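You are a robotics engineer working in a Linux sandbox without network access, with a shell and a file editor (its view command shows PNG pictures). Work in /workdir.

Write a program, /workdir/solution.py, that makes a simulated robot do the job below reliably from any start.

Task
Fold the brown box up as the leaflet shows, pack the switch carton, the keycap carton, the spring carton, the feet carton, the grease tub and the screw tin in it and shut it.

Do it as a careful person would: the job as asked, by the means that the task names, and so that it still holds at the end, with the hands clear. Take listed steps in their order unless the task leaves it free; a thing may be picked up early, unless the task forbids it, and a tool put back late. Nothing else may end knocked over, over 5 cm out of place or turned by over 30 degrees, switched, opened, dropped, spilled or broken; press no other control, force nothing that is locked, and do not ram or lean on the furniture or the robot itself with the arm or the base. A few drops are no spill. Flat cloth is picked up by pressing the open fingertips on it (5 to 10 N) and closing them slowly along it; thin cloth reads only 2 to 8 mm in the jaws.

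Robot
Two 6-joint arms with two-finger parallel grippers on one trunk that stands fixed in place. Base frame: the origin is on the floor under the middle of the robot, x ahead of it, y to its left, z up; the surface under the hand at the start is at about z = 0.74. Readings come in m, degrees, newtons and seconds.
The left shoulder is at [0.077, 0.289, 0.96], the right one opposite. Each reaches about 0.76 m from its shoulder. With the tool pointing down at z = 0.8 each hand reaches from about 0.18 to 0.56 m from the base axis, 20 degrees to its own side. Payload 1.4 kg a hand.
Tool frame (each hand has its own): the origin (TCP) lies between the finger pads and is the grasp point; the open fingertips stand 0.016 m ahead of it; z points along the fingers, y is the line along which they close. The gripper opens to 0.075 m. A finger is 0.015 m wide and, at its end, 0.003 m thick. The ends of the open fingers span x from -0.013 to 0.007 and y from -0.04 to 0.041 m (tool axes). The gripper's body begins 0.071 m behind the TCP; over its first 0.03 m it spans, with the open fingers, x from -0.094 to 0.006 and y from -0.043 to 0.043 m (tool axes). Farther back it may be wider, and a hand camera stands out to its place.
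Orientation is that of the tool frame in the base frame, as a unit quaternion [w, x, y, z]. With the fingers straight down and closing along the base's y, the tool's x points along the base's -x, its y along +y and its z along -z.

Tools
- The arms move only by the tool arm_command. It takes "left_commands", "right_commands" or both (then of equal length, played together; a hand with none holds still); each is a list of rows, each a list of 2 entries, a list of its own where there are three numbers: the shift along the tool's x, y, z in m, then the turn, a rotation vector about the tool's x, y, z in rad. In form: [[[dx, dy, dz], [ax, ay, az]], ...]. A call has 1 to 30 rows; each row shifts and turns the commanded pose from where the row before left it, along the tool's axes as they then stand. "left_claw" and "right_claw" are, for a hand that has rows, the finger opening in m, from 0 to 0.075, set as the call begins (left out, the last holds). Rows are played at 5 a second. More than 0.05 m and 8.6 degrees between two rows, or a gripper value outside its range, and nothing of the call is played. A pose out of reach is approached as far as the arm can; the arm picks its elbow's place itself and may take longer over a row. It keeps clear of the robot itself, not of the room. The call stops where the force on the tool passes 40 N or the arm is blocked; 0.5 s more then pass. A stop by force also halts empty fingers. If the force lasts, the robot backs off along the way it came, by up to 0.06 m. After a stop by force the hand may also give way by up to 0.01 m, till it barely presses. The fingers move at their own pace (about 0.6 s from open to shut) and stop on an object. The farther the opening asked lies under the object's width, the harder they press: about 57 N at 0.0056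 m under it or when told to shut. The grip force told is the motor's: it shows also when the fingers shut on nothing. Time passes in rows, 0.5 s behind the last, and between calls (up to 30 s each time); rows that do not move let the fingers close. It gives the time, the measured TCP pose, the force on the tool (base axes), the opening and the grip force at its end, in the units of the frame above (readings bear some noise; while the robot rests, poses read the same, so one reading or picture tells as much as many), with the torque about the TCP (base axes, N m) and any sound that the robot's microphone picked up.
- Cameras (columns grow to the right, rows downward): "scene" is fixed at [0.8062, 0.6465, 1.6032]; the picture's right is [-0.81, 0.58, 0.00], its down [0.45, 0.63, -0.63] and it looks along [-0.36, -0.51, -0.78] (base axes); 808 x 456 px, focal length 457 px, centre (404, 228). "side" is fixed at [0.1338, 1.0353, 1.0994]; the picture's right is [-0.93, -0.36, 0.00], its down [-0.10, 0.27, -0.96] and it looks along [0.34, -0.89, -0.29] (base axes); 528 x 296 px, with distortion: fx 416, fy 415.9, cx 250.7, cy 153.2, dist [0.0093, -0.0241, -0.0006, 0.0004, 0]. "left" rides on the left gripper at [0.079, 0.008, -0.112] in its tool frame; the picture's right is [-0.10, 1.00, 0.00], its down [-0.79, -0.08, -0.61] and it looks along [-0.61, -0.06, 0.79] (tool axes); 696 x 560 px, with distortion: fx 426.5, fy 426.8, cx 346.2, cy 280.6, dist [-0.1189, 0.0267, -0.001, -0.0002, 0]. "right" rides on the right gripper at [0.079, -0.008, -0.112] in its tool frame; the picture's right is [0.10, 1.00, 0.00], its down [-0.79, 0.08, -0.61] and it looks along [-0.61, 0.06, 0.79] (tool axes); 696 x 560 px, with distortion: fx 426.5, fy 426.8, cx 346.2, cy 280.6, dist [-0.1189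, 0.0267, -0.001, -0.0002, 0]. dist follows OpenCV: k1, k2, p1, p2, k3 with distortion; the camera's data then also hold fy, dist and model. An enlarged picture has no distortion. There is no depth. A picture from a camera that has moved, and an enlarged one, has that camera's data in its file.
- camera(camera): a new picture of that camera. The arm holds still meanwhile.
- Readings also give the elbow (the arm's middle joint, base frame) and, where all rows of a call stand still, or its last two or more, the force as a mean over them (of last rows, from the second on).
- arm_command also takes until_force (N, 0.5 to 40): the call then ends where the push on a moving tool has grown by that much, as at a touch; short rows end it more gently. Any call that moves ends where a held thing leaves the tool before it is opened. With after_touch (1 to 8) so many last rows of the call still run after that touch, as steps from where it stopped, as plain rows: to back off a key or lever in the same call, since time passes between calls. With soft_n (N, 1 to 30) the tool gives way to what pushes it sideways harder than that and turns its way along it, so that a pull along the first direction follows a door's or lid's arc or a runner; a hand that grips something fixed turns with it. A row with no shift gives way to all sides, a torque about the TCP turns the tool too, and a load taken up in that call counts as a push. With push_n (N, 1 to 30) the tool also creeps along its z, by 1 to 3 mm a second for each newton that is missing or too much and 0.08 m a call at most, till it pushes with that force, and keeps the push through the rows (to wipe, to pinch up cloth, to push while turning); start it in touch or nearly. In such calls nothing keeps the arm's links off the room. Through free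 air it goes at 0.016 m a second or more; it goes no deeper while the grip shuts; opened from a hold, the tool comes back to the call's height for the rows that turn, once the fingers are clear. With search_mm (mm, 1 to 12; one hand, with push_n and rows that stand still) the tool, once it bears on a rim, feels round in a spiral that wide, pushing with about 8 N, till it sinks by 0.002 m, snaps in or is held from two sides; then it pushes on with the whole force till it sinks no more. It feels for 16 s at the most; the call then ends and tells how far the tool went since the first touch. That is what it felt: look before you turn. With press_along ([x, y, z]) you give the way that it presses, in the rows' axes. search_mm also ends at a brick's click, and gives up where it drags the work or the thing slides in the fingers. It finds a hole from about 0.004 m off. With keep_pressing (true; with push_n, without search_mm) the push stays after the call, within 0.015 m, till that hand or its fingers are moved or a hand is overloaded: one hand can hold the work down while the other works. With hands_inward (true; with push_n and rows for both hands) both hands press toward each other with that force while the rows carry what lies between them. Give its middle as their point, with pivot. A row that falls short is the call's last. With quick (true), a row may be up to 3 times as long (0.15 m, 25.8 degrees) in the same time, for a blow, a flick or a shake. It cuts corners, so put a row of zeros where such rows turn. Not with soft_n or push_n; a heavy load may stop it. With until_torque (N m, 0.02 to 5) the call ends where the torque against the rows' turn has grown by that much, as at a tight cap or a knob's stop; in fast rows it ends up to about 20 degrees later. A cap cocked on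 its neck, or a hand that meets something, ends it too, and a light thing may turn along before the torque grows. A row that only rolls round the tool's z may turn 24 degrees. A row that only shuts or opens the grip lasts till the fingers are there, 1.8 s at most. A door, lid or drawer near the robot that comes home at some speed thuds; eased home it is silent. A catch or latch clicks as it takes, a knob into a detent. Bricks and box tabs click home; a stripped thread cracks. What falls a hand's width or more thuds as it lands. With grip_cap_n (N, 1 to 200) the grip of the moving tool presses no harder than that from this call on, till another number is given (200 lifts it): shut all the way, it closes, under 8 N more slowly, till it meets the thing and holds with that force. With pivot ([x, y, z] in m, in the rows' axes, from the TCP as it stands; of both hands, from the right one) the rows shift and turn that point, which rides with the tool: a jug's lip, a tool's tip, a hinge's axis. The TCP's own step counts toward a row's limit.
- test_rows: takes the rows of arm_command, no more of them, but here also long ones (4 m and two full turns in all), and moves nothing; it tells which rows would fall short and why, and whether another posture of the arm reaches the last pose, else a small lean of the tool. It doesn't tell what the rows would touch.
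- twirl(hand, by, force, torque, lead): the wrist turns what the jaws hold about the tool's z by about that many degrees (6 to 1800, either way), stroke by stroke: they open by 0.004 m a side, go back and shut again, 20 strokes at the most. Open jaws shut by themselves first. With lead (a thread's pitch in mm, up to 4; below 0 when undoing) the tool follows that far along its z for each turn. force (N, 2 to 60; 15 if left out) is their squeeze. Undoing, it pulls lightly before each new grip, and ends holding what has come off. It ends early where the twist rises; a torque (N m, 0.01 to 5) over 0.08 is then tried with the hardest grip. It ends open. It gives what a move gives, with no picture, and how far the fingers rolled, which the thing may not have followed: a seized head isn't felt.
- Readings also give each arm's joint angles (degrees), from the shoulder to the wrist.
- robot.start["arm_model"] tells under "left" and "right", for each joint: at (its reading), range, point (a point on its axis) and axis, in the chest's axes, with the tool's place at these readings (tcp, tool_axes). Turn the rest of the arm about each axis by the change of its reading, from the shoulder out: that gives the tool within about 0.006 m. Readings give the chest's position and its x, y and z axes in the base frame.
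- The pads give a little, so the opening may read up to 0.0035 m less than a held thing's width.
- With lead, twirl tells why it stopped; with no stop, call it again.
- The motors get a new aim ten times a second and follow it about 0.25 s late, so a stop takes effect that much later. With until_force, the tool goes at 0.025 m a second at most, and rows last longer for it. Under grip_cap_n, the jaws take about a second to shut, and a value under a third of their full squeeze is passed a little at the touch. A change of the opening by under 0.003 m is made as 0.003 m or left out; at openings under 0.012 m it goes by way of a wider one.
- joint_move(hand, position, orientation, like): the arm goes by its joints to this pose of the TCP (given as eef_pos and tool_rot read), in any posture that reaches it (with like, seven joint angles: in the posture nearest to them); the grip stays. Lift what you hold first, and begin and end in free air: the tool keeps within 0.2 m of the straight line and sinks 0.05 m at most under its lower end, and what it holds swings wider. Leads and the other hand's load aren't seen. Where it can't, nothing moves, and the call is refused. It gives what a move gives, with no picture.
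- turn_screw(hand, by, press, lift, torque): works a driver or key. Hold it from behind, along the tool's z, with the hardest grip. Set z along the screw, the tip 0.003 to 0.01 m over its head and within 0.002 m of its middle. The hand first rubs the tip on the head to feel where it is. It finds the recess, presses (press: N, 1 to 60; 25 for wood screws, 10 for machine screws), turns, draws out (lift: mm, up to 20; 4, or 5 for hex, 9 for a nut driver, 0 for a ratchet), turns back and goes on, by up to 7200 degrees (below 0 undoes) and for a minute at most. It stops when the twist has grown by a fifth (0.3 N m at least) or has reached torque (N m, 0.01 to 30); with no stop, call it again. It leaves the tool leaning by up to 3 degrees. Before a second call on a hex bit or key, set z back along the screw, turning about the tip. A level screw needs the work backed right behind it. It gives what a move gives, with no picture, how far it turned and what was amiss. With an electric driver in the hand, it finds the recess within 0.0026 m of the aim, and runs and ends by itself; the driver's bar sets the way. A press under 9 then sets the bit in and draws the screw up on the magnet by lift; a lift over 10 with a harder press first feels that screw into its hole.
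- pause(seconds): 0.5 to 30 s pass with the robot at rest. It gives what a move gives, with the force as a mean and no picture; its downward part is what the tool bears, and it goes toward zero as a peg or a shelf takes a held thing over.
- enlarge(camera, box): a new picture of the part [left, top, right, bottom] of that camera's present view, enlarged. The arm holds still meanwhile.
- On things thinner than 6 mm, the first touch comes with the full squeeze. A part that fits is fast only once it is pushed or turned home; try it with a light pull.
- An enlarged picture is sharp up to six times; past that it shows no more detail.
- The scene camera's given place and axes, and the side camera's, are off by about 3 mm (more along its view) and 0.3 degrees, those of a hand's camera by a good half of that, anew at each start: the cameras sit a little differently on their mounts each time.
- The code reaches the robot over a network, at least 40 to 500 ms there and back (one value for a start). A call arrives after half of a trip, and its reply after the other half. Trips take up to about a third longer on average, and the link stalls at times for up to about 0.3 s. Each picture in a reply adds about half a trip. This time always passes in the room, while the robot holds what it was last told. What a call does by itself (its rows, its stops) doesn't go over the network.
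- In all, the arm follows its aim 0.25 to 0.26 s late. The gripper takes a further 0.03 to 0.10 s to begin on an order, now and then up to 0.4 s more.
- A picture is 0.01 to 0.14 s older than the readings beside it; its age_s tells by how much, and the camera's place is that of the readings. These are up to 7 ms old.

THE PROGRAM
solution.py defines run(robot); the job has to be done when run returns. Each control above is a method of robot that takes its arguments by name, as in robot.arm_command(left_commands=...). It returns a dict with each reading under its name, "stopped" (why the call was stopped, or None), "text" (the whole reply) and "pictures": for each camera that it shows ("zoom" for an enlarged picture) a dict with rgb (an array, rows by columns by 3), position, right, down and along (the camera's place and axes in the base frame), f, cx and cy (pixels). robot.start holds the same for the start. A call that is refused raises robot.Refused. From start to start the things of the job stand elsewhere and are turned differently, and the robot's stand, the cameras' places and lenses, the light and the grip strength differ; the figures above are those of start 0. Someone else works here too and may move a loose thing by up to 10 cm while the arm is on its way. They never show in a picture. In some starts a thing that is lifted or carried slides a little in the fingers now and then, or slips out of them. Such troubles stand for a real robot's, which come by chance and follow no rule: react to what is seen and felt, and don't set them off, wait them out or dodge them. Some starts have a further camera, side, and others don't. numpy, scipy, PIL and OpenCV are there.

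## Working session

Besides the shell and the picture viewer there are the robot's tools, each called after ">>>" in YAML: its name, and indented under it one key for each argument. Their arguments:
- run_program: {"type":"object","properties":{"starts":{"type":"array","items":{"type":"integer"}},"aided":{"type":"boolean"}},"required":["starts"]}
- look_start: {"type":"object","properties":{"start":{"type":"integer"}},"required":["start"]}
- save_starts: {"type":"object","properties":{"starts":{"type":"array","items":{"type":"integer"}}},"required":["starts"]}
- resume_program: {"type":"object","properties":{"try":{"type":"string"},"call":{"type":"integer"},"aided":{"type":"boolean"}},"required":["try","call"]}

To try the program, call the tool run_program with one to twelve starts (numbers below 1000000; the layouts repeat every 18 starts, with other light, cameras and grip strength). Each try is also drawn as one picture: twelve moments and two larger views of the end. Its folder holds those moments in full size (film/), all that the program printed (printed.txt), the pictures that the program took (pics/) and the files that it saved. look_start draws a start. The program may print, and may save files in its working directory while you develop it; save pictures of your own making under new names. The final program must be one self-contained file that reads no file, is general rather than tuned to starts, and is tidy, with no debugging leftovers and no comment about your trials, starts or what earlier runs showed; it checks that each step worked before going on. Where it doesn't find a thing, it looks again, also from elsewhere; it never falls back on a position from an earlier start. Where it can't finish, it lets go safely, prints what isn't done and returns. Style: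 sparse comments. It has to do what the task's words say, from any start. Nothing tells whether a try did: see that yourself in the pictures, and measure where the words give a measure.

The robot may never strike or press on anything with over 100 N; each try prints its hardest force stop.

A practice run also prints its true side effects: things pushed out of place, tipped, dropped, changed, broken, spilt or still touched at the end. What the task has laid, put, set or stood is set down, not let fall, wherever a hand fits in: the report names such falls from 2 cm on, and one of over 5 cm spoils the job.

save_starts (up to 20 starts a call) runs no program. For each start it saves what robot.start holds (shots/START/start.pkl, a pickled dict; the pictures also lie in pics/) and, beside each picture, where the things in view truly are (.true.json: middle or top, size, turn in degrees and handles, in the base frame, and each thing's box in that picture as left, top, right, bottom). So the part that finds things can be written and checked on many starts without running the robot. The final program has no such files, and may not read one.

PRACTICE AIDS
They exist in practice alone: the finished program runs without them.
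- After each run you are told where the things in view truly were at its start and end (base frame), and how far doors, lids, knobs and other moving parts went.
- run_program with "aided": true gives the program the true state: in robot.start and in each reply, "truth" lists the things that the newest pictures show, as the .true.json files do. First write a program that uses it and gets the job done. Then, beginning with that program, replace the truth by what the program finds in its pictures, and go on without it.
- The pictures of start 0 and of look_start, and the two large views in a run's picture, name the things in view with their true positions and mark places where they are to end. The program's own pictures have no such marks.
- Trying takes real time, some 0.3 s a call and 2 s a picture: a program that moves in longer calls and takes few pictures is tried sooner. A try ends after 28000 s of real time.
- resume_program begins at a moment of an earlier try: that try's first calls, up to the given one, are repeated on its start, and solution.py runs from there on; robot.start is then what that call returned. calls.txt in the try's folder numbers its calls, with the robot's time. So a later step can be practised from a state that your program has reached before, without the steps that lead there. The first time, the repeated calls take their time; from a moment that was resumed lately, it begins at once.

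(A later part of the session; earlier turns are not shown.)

```bash
cd /workdir && ls && wc -l kin.py see.py act.py job.py fold.py devvis.py dev.py && cat kin.py
```

```text
__pycache__
act.py
cal.pkl
d.py
dev.py
devbase.py
devvis.py
dry.py
e1.py
e10.py
e11.py
e12.py
e13.py
e14.py
e15.py
e2.py
e3.py
e4.py
e5.py
e6.py
e7.py
e8.py
e9.py
exp1.py
exp2.py
fold.py
job.py
kin.py
last.sh
lib.py
log.txt
mk.sh
pics
runs
see.py
sheet0.png
sheet1.png
shots
solution.py
start0
t1.py
t10.py
t11.py
t12.py
t13.py
t14.py
t15.py
t16.py
t17.py
t18.py
t2.py
t3.py
t4.py
t5.py
t6.py
t7.py
t8.py
t9.py
tmp.png
vis.py
  128 kin.py
  424 see.py
  278 act.py
  293 job.py
  400 fold.py
   36 devvis.py
   92 dev.py
 1651 total
import itertools
import math

import cv2
import numpy as np
from scipy.optimize import least_squares
from scipy.spatial import ConvexHull, cKDTree
from scipy.spatial.transform import Rotation as Rot

np.set_printoptions(precision=4, suppress=True, linewidth=160)
EX, EY, EZ = np.eye(3)
OTHER = {"left": "right", "right": "left"}


def unit(v):
    v = np.asarray(v, float)
    return v / np.linalg.norm(v)


def rot(axis, degrees):
    return Rot.from_rotvec(unit(axis) * math.radians(degrees)).as_matrix()


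def rotvec(R):
    return Rot.from_matrix(R).as_rotvec()


def from_quat(q):
    return Rot.from_quat([q[1], q[2], q[3], q[0]]).as_matrix()


def to_quat(R):
    x, y, z, w = Rot.from_matrix(R).as_quat()
    return [float(w), float(x), float(y), float(z)]


def pose(p, R=None):
    T = np.eye(4)
    T[:3, 3] = p
    if R is not None:
        T[:3, :3] = R
    return T


def inv(T):
    return pose(-T[:3, :3].T @ T[:3, 3], T[:3, :3].T)


def apply(T, p):
    return np.asarray(p, float) @ T[:3, :3].T + T[:3, 3]


def frame(z, y):
    z = unit(z)
    y = unit(np.asarray(y, float) - np.dot(y, z) * z)
    return np.column_stack([np.cross(y, z), y, z])


def turn_about(point, axis, angle):
    k = np.array([[0, -axis[2], axis[1]], [axis[2], 0, -axis[0]], [-axis[1], axis[0], 0]])
    R = np.eye(3) + math.sin(angle) * k + (1 - math.cos(angle)) * k @ k
    return pose(point - R @ point, R)


class Chain:
    """One arm's kinematics, in the base frame."""

    def __init__(self, model, chest):
        use = [0, 1, 3, 4, 5, 6]
        self.at = np.radians(model["at"])[use]
        self.limits = np.radians(model["range"])[use]
        self.points = apply(chest, np.array(model["point"])[use])
        self.axes = np.array([unit(chest[:3, :3] @ model["axis"][j]) for j in use])
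        self.tool = chest @ pose(model["tcp"], Rot.from_matrix(np.array(model["tool_axes"]).T).as_matrix())
        square = np.radians([0, 0, 90, 0, 90, 0])
        links = self.links(square)
        p = [apply(T, point) for T, point in zip(links, self.points)]
        self.signs = np.sign([links[j][:3, :3] @ self.axes[j] @ e for j, e in ((0, EZ), (4, EZ), (5, EX))])
        self.square = self.forward(square)
        self.wrist = apply(inv(self.square), [p[4][0], p[5][1], p[5][2]])
        self.bones = [complex(*d[[2, 0]]) for d in (p[1] - p[0], p[2] - p[1], p[3] - p[2], (p[4] - p[3]) * EX)]

    def links(self, q):
        T, out = np.eye(4), []
        for point, axis, angle in zip(self.points, self.axes, q - self.at):
            T = T @ turn_about(point, axis, angle)
            out.append(T)
        return out

    def forward(self, q):
        return self.links(q)[-1] @ self.tool

    def jacobian(self, q):
        links = self.links(q)
        T = links[-1] @ self.tool
        J = np.zeros((6, 6))
        for j, L in enumerate(links):
            axis = L[:3, :3] @ self.axes[j]
            J[:3, j] = np.cross(axis, T[:3, 3] - apply(L, self.points[j]))
            J[3:, j] = axis
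        return T, J

    def guess(self, goal):
        """The joints for a tool pose, their ranges aside; out of reach, the elbow comes out straight."""
        d = apply(goal, self.wrist) - self.points[0]
        heading = math.atan2(d[1], d[0])
        R = turn_about(0 * EZ, EZ, -heading)[:3, :3] @ goal[:3, :3]
        aside, pitch = math.asin(np.clip(R[1, 2], -1, 1)), math.atan2(-R[2, 2], R[0, 2])
        pitch += 2 * math.pi * (pitch < -math.pi / 2)
        roll = (turn_about(0 * EZ, EY, pitch) @ turn_about(0 * EZ, EZ, aside))[:3, :3].T @ R @ self.square[:3, :3].T
        neck, upper, fore, hand = self.bones
        span = complex(d[2], math.hypot(d[0], d[1])) - neck - hand * np.exp(1j * pitch)
        cosine = (abs(span) ** 2 - abs(upper) ** 2 - abs(fore) ** 2) / (2 * abs(upper * fore))
        elbow = math.acos(np.clip(cosine, -1, 1)) - np.angle(fore / upper)
        shoulder = np.angle(span / (upper + fore * np.exp(1j * elbow)))
        first, fifth, sixth = self.signs * [heading, aside, math.atan2(roll[2, 1], roll[1, 1])]
        return np.array([first, shoulder, elbow + math.pi / 2, pitch - shoulder - elbow, fifth + math.pi / 2, sixth])

    def solve(self, goal, q):
        w = np.array([1, 1, 1, 0.2, 0.2, 0.2])
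        for _ in range(8):
            T, J = self.jacobian(q)
            e = w * np.r_[goal[:3, 3] - T[:3, 3], rotvec(goal[:3, :3] @ T[:3, :3].T)]
            if np.linalg.norm(e) < 2e-5:
                break
            J = w[:, None] * J
            q = q + np.clip(np.linalg.solve(J.T @ J + 1e-5 * np.eye(6), J.T @ e), -0.1, 0.1)
        return q
```

```bash
cd /workdir && cat see.py
```

```text
# ---------------------------------------------------------------- the box

TABLE = 0.74
CARD = 0.003


def _blank():
    """Panels as name: (parent, hinge point, hinge axis, outline); flat, in mm.

    x runs from the near side to the far side, y from the front wall to the lid."""
    def mirrored(half):
        return half + [(-x, y) for x, y in reversed(half)]

    panels = {
        "base": (None, (0, 0), (1, 0), mirrored([(101.5, -81.5), (101.5, 81.5)])),
        "front": ("base", (0, -81.5), (-1, 0), mirrored([(102.5, -134.5), (102.5, -81.5)])),
        "rim": ("front", (0, -134.5), (-1, 0), mirrored([(98.7, -141.5), (98.7, -134.5)])),
        "inner": ("rim", (0, -141.5), (-1, 0), mirrored([(96, -192.7), (98.7, -141.5)])),
        "back": ("base", (0, 81.5), (1, 0), mirrored([(101.5, 81.5), (101.5, 134.5)])),
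        "lid": ("back", (0, 134.5), (1, 0), mirrored([(97, 134.5), (97, 285)])),
        "tuck": ("lid", (0, 285), (1, 0), mirrored([(92, 285), (81, 331)])),
    }
    for name, s in (("near", -1), ("far", 1)):
        def side(points):
            return [(s * x, y) for x, y in points][::s]

        ear = [(104.5, 78), (153, 78), (153, 119), (143, 138), (104.5, 138)]
        panels[name] = ("base", (s * 101.5, 0), (0, -s), side([(101.5, -78), (154.5, -78), (154.5, 78), (101.5, 78)]))
        panels[name + " front ear"] = (name, (0, -78), (-1, 0), side([(x, -y) for x, y in reversed(ear)]))
        panels[name + " back ear"] = (name, (0, 78), (1, 0), side(ear))
        panels[name + " wing"] = ("lid", (s * 97, 0), (0, -s), side(
            [(97, 141), (107, 143), (115, 149), (129, 167), (142.3, 191.5), (142.3, 263), (97, 281)]))
    return {name: (parent, np.r_[point, 0] / 1000, np.r_[axis, 0.0], np.c_[outline, np.zeros(len(outline))] / 1000)
            for name, (parent, point, axis, outline) in panels.items()}


PANELS = _blank()
NAMES = list(PANELS)
SLOTS = [np.array([(s * 0.0375, -0.0736, 0), (s * 0.074, -0.0736, 0), (s * 0.074, -0.078, 0), (s * 0.0375, -0.078, 0)])[::s]
         for s in (1, -1)]
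PLACE = ("x", "y", "yaw", "z", "roll", "pitch")


class Box(dict):
    """Where the base lies (m, degrees) and how far each crease is folded (degrees)."""

    def __init__(self, *args, **values):
        super().__init__({key: 0.0 for key in PLACE + tuple(NAMES[1:])})
        self.update(*args, **values)

    def but(self, *args, **values):
        other = Box(self)
        other.update(*args, **values)
        return other

    @property
    def frame(self):
        R = Rot.from_euler("ZYX", [self["yaw"], self["pitch"], self["roll"]], degrees=True).as_matrix()
        return pose([self["x"], self["y"], TABLE + CARD / 2 + self["z"]], R)

    def panels(self):
        out = {"base": self.frame}
        for name in NAMES[1:]:
            parent, point, axis, _ = PANELS[name]
            out[name] = out[parent] @ turn_about(point, axis, math.radians(self[name]))
        return out


def _free_edges(step=0.006):
    """Samples of the cut edges: panel index, point, direction (the card lies to its left)."""
    index, points, directions = [], [], []
    loops = [(i, PANELS[name][3]) for i, name in enumerate(NAMES)] + [(0, slot) for slot in SLOTS]
    for k, (i, loop) in enumerate(loops):
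        for a, b in zip(loop, np.roll(loop, -1, 0)):
            length = np.linalg.norm(b - a)
            d = (b - a) / length
            n = int(length / step)
            for p in a + np.outer((np.arange(n) + 0.5) / max(n, 1), b - a):
                beyond = p + 0.0005 * np.cross(d, EZ)
                if k < len(NAMES) and any(_within(PANELS[m][3], beyond[None])[0] for m in NAMES):
                    continue
                index.append(i), points.append(p), directions.append(d)
    return np.array(index), np.array(points), np.array(directions)


def _within(outline, points, margin=0.0):
    edge = np.roll(outline, -1, 0) - outline
    normal = np.c_[-edge[:, 1], edge[:, 0]] / np.linalg.norm(edge, axis=1)[:, None]
    return (points[:, :2] @ normal.T - (outline[:, :2] * normal).sum(1) > margin).all(1)


EDGE_PANEL, EDGE_POINT, EDGE_ALONG = _free_edges()


# ---------------------------------------------------------------- pictures

class View:
    """A picture with its camera; T is the camera's frame (right, down, along)."""

    def __init__(self, picture, T=None):
        self.rgb = picture["rgb"]
        axes = np.column_stack([picture[k] for k in ("right", "down", "along")])
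        self.told = pose(picture["position"], Rot.from_matrix(axes).as_matrix())
        self.T = self.told if T is None else T
        self.f = np.array([picture["f"], picture.get("fy", picture["f"])])
        self.centre = np.array([picture["cx"], picture["cy"]]) - 0.5
        self.dist = picture.get("dist")
        self.size = np.array(self.rgb.shape[1::-1])
        self.light = cv2.GaussianBlur(np.log(self.rgb.astype(np.float32) + 12), (0, 0), 0.7)
        self.hidden = np.zeros(self.rgb.shape[:2], np.uint8)

    def pixels(self, points, T=None):
        T = self.T if T is None else T
        d = (np.asarray(points, float) - T[:3, 3]) @ T[:3, :3]
        z = np.maximum(d[..., 2], 1e-3)
        x, y = d[..., 0] / z, d[..., 1] / z
        if self.dist is not None:
            k1, k2, p1, p2, k3 = self.dist
            r2 = np.minimum(x * x + y * y, 2.0)
            s = 1 + r2 * (k1 + r2 * (k2 + r2 * k3))
            x, y = x * s + 2 * p1 * x * y + p2 * (r2 + 2 * x * x), y * s + p1 * (r2 + 2 * y * y) + 2 * p2 * x * y
        return np.stack([x, y], -1) * self.f + self.centre

    def sample(self, image, uv):
        uv = np.asarray(uv, np.float32)
        grid = uv.reshape(len(uv), -1, 2)
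        out = cv2.remap(image, grid, None, cv2.INTER_LINEAR, borderMode=cv2.BORDER_REPLICATE)
        return out.reshape(uv.shape[:-1] + image.shape[2:])

    def shows(self, uv, margin=3):
        inside = ((uv > margin) & (uv < self.size - 1 - margin)).all(-1)
        ij = np.clip(np.nan_to_num(uv), 0, self.size - 1).astype(int)
        return inside & (self.hidden[ij[..., 1], ij[..., 0]] == 0)

    def hide(self, solids):
        for corners in solids:
            depth = (corners - self.T[:3, 3]) @ self.T[:3, 2]
            if depth.min() > 0.015:
                uv = np.clip(self.pixels(corners), -3000, 3000).astype(np.int32)
                cv2.fillConvexPoly(self.hidden, cv2.convexHull(uv), 1)


def block(x, y, z):
    return np.array([(a, b, c) for a in x for b in y for c in z], float)


def hand_solids(opening, grow=0.0):
    """Convex parts of a hand, in its tool frame."""
    g, half = grow, opening / 2
    parts = [block((-0.094 - g, 0.008 + g), (-0.048 - g, 0.048 + g), (-0.1, -0.069 + 2 * g)),
             block((-0.076 - g, -0.012 + g), (-0.032 - g, 0.032 + g), (-0.21, -0.1))]
    for s in (-1, 1):
        tip, waist, root = (block((x - g, 0.007 + g), (s * (half - g), s * (half + thick + g)), (z,)) for x, thick, z in (
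            (-0.009, 0.003, 0.016 + g), (-0.032, 0.008, -0.012), (-0.072, 0.026, -0.052)))
        heel = block((-0.094 - g, 0.007 + g), (s * (half - g), s * (half + 0.03 + g)), (-0.05, -0.075))
        parts += [np.r_[tip, waist], np.r_[waist, root], heel]
    return parts


# ---------------------------------------------------------------- fitting the box to pictures

def edge_points(box):
    """The cut edges' middle line, direction and face normal in the room."""
    frames = np.array([T for T in map(box.panels().get, NAMES)])[EDGE_PANEL]
    R = frames[:, :3, :3]
    return (np.einsum("nij,nj->ni", R, EDGE_POINT) + frames[:, :3, 3],
            np.einsum("nij,nj->ni", R, EDGE_ALONG), R[:, :, 2])


def unblocked(box, eye, points, own):
    """Whether no other panel stands between the eye and each point."""
    clear = np.ones(len(points), bool)
    frames = box.panels()
    for i, name in enumerate(NAMES):
        T = inv(frames[name])
        e, p = apply(T, eye), apply(T, points)
        with np.errstate(divide="ignore", invalid="ignore"):
            t = (e[2] - np.sign(e[2]) * CARD / 2) / (e[2] - p[:, 2])
        behind = (t > 0) & (t < 1) & (np.abs(p[:, 2] - np.sign(e[2]) * CARD / 2) > 0.0008) & (own != i)
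        clear &= ~(behind & _within(PANELS[name][3], e + np.nan_to_num(t)[:, None] * (p - e), -0.0015))
    return clear


def seen_edges(view, box, T, panels=None):
    """The edges of the faces turned to the camera: index, side of the card, pixel, normal out of the face."""
    points, along, normal = edge_points(box)
    ray = T[:3, 3] - points
    facing = (ray * normal).sum(1) / np.linalg.norm(ray, axis=1)
    side = np.sign(facing)
    points = points + normal * side[:, None] * CARD / 2
    uv = view.pixels(points, T)
    tangent = view.pixels(points + 0.001 * along, T) - uv
    length = np.linalg.norm(tangent, axis=1)
    out = np.c_[-tangent[:, 1], tangent[:, 0]] * (side / np.maximum(length, 1e-6))[:, None]
    depth = -ray @ T[:3, 2]
    ok = (np.abs(facing) > 0.12) & (depth > 0.03) & (length * depth > 0.00025 * view.f[0]) & view.shows(uv)
    if panels is not None:
        ok &= np.isin(EDGE_PANEL, [NAMES.index(name) for name in panels])
    ok[ok] = unblocked(box, T[:3, 3], points[ok], EDGE_PANEL[ok])
    return np.flatnonzero(ok), side[ok], uv[ok], out[ok]


def profiles(view, uv, out, reach):
    """Step in log brightness across each edge, at offsets -reach..reach pixels along its normal."""
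    steps = np.arange(-reach - 1, reach + 1.01, 0.5)
    tangent = np.c_[-out[:, 1], out[:, 0]]
    grid = uv[:, None, None] + steps[None, :, None, None] * out[:, None, None] \
        + np.array([-2.0, 0, 2.0])[None, None, :, None] * tangent[:, None, None]
    light = view.sample(view.light, grid).mean(2)
    return steps[2:-2], light[:, :-4] - light[:, 4:]


def nudge(T, d, about):
    """T moved by d[:3] and turned by the rotation vector d[3:] round a point."""
    R = Rot.from_rotvec(d[3:]).as_matrix()
    return pose(about + d[:3] - R @ about, R) @ T


def adjust(views, model, count, reaches, panels=None):
    """Fits count unknowns of spread 1 so that the box's edges meet those in the pictures.

    model(x) gives the box and each view's camera frame. Returns x and, per view and
    panel, how many edge samples were found and how many were in sight."""
    x = np.zeros(count)
    for reach in reaches:
        box, cameras = model(x)
        matches = []
        for view, T in zip(views, cameras):
            index, side, uv, out = seen_edges(view, box, T, panels)
            shift, weight = find_steps(view, uv, out, reach, lambda step: np.maximum(step, -0.6 * step))
            matches.append((index, side, uv + shift[:, None] * out, out, weight))

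        def misses(x):
            box, cameras = model(x)
            points, _, normal = edge_points(box)
            return np.concatenate([
                ((view.pixels(points[index] + normal[index] * side[:, None] * CARD / 2, T) - uv) * out).sum(1)
                for view, T, (index, side, uv, out, _) in zip(views, cameras, matches)])

        x = robust_step(misses, x, np.concatenate([m[4] for m in matches]), reach)
    miss = np.split(np.abs(misses(x)), np.cumsum([len(m[0]) for m in matches])[:-1])
    report = np.array([[np.bincount(EDGE_PANEL[m[0]], w, len(NAMES)) for w in ((d < 1.3) * m[4], None)]
                       for m, d in zip(matches, miss)])
    for view, T in zip(views, model(x)[1]):
        view.T = T
    return x, report


def find_steps(view, uv, out, reach, strength_of):
    """How far along out the best brightness step lies from each pixel, and how clear it is."""
    if len(uv) == 0:
        return np.zeros(0), np.zeros(0)
    offsets, step = profiles(view, uv, out, reach)
    strength = strength_of(step.mean(2))
    best = (np.minimum(strength, 0.25 + 0.2 * strength) * np.exp(-0.5 * (offsets / reach) ** 2)).argmax(1)
    best = np.clip(best, 1, len(offsets) - 2)
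    a, b, c = (strength[np.arange(len(best)), best + k] for k in (-1, 0, 1))
    shift = offsets[best] + 0.5 * np.clip((a - c) / np.minimum(2 * (a - 2 * b + c), -1e-6), -1, 1)
    return shift, np.clip((b - 0.02) / 0.08, 0, 1) * (b >= 0.97 * np.maximum(a, c))


def robust_step(misses, x, weights, reach):
    miss = misses(x)
    J = np.column_stack([(misses(x + 1e-3 * e) - miss) / 1e-3 for e in np.eye(len(x))])
    dx = np.zeros(len(x))
    for width in np.geomspace(reach, max(0.25 * reach, 0.6), 6):
        w = weights / (1 + ((miss + J @ dx) / width) ** 2) ** 2 / (1 + width) ** 2
        dx = -np.linalg.solve(J.T @ (w[:, None] * J) + np.eye(len(x)), J.T @ (w * miss) + x)
    return x + dx


def fit(views, box, free, loose, reaches=(8, 5, 3, 2, 2), panels=None):
    """Fits the box's values named in free (name: spread) and the cameras.

    loose gives for each view None or (spread in m, spread in degrees, the point it turns about)."""
    keys = list(free)
    movers = [i for i, spread in enumerate(loose) if spread is not None]
    scale = np.r_[[free[k] for k in keys],
                  [v for i in movers for v in [loose[i][0]] * 3 + [math.radians(loose[i][1])] * 3]]
    starts = [view.T for view in views]

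    def model(x):
        v = x * scale
        cameras = list(starts)
        for n, i in enumerate(movers):
            cameras[i] = nudge(starts[i], v[len(keys) + 6 * n:][:6], loose[i][2])
        return box.but({k: box[k] + d for k, d in zip(keys, v)}), cameras

    x, report = adjust(views, model, len(scale), reaches, panels)
    return model(x)[0], report


def share(report, names=NAMES):
    """The share of these panels' edges in sight that were found."""
    found, sought = report.reshape(-1, 2, len(NAMES))[:, :, [NAMES.index(n) for n in names]].sum((0, 2))
    return found / max(sought, 1)


def seek_fold(views, box, names, span):
    """The box with these creases turned, by span degrees at most, to where its edges show best."""
    moved = [name for name in NAMES if set(names) & set(lineage(name))]

    def score(by):
        turned, total = box.but({name: box[name] + by for name in names}), -2 * (by / span) ** 2
        for view in views:
            _, _, uv, out = seen_edges(view, turned, view.T, moved)
            total += (find_steps(view, uv, out, 2, lambda step: np.maximum(step, -0.6 * step))[1] - 0.5).sum()
        return total

    by = max(np.arange(-span, span + 0.1, 1.5 / len(names)), key=score)
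    return box.but({name: box[name] + by for name in names})


def lineage(name):
    return [name] + lineage(PANELS[name][0]) if name else []


def edge_maps(view, blur):
    """For 12 directions, how sharply the picture darkens that way."""
    grey = view.light.mean(2)
    gx, gy = (cv2.Sobel(grey, cv2.CV_32F, *d) / 4 for d in ((1, 0), (0, 1)))
    size = np.hypot(gx, gy) + 1e-6
    strong = np.clip((size - 0.03) / 0.12, 0, 1) * (view.hidden == 0)
    maps = []
    for a in np.radians(np.arange(0, 360, 30)):
        m = strong * np.clip(-(gx * math.cos(a) + gy * math.sin(a)) / size, 0, 1) ** 6
        k = 2 * int(blur) + 1
        maps.append(cv2.GaussianBlur(cv2.dilate(m.astype(np.float32), np.ones((k, k))), (0, 0), 0.5 + blur / 2))
    return np.array(maps)


def map_score(view, maps, uv, out):
    """Sum of the edge maps at pixels uv (..., n, 2) whose outward normals are out."""
    way = np.round(np.arctan2(out[..., 1], out[..., 0]) / math.radians(30)).astype(int) % 12
    ij = np.round(uv).astype(int)
    inside = ((ij >= 0) & (ij < view.size)).all(-1)
    ij = np.clip(ij, 0, view.size - 1)
    return (maps[way, ij[..., 1], ij[..., 0]] * inside).sum(-1)


def seek_camera(view, box, pixels=60, degrees=6):
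    """Turns the camera to where the box's edges best meet the picture's."""
    index, side, uv, out = seen_edges(view, box, view.T)
    if len(index) < 10:
        return
    points = edge_points(box)[0][index]
    maps = edge_maps(view, 3)
    step = 4 / view.f[0]
    pans = np.arange(-(pixels // 4), pixels // 4 + 1) * step
    best = (-1, None)
    for roll in np.radians(np.arange(-degrees, degrees + 0.1, 1.5)):
        def turned(a, b):
            return view.T @ pose([0, 0, 0], Rot.from_rotvec([a, b, roll]).as_matrix())
        base = view.pixels(points, turned(0, 0))
        da, db = ((view.pixels(points, turned(*d)) - base) / 0.02 for d in ((0.02, 0), (0, 0.02)))
        score = map_score(view, maps, base + pans[:, None, None, None] * da + pans[None, :, None, None] * db, out)
        i, j = np.unravel_index(score.argmax(), score.shape)
        if score[i, j] > best[0]:
            best = (score[i, j], turned(pans[i], pans[j]))
    view.T = best[1]


def seek_box(view, box, span=0.16, degrees=45):
    """The place near the given one at which the box's edges best meet the picture's."""
    for step, turn, blur in ((0.007, 2.0, 2), (0.002, 0.6, 0)):
        maps = edge_maps(view, blur)
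        shifts = np.arange(-span, span + 1e-6, step)
        shifts = np.array([(a, b, 0) for a in shifts for b in shifts])
        best = (-1, None)
        for yaw in box["yaw"] + np.arange(-degrees, degrees + 0.01, turn):
            turned = box.but(yaw=yaw)
            points, along, normal = edge_points(turned)
            side = np.sign(((view.T[:3, 3] - points) * normal).sum(1))
            points = points + normal * side[:, None] * CARD / 2
            keep = np.flatnonzero(unblocked(turned, view.T[:3, 3], points, EDGE_PANEL))[::2]
            points, along, side = points[keep], along[keep], side[keep]
            tangent = view.pixels(points + 0.001 * along) - view.pixels(points)
            out = np.c_[-tangent[:, 1], tangent[:, 0]] * side[:, None]
            score = map_score(view, maps, view.pixels(points + shifts[:, None]), out)
            if score.max() > best[0]:
                dx, dy, _ = shifts[score.argmax()]
                best = (score.max(), turned.but(x=box["x"] + dx, y=box["y"] + dy))
        box, span, degrees = best[1], 1.5 * step, 1.5 * turn
    return box


def finger_outline(opening):
    """Samples of the fingers' outline as a hand camera sees it: point, direction, outward side."""
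    points, along, sides = [], [], []
    outer = [(-50, 23), (-42, 19.8), (-32, 15.5), (-22, 11.4), (-14, 7.8), (-8, 6.4), (0, 5), (8, 3.6), (14, 2.5)]
    inner = [(14, -5.1), (8, -10.4), (0, -17.5), (-8, -23), (-16, -28.7), (-24, -33.5), (-32, -38.6)]
    half = opening * 500
    for s in (-1, 1):
        for line in ([(6.5, s * (half + t), z) for z, t in outer], [(x, s * half, z) for z, x in inner],
                     [(4, s * half, 14.3), (-4.1, s * half, 14.3)], [(6.5, s * (half + 2.2), 14.3), (6.5, s * (half + 0.8), 14.3)]):
            line = np.array(line) / 1000
            for a, b in zip(line[:-1], line[1:]):
                for u in (0.25, 0.75):
                    points.append(a + u * (b - a)), along.append(unit(b - a)), sides.append(s)
    return np.array(points), np.array(along), np.array(sides)


def fit_mount(views, mount, opening):
    """The hand camera's true frame in the tool's, from where its pictures show the open fingers."""
    points, along, sides = finger_outline(opening)

    def camera(x):
        return nudge(mount, np.r_[x[:3] * 0.0018, x[3:] * 0.002], mount[:3, 3])

    x = np.zeros(6)
    for reach in (14, 10, 6, 4, 2, 2):
        uv = views[0].pixels(points, camera(x))
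        tangent = views[0].pixels(points + 0.001 * along, camera(x)) - uv
        out = np.c_[-tangent[:, 1], tangent[:, 0]] * (sides / np.linalg.norm(tangent, axis=1))[:, None]
        found = [find_steps(view, uv, out, reach, lambda step: -step - 0.06) for view in views]

        def misses(x):
            moved = ((views[0].pixels(points, camera(x)) - uv) * out).sum(1)
            return np.concatenate([moved - shift for shift, _ in found])

        x = robust_step(misses, x, 4 * np.concatenate([weight for _, weight in found]) / len(views), 2 * reach)
    return camera(x)
```

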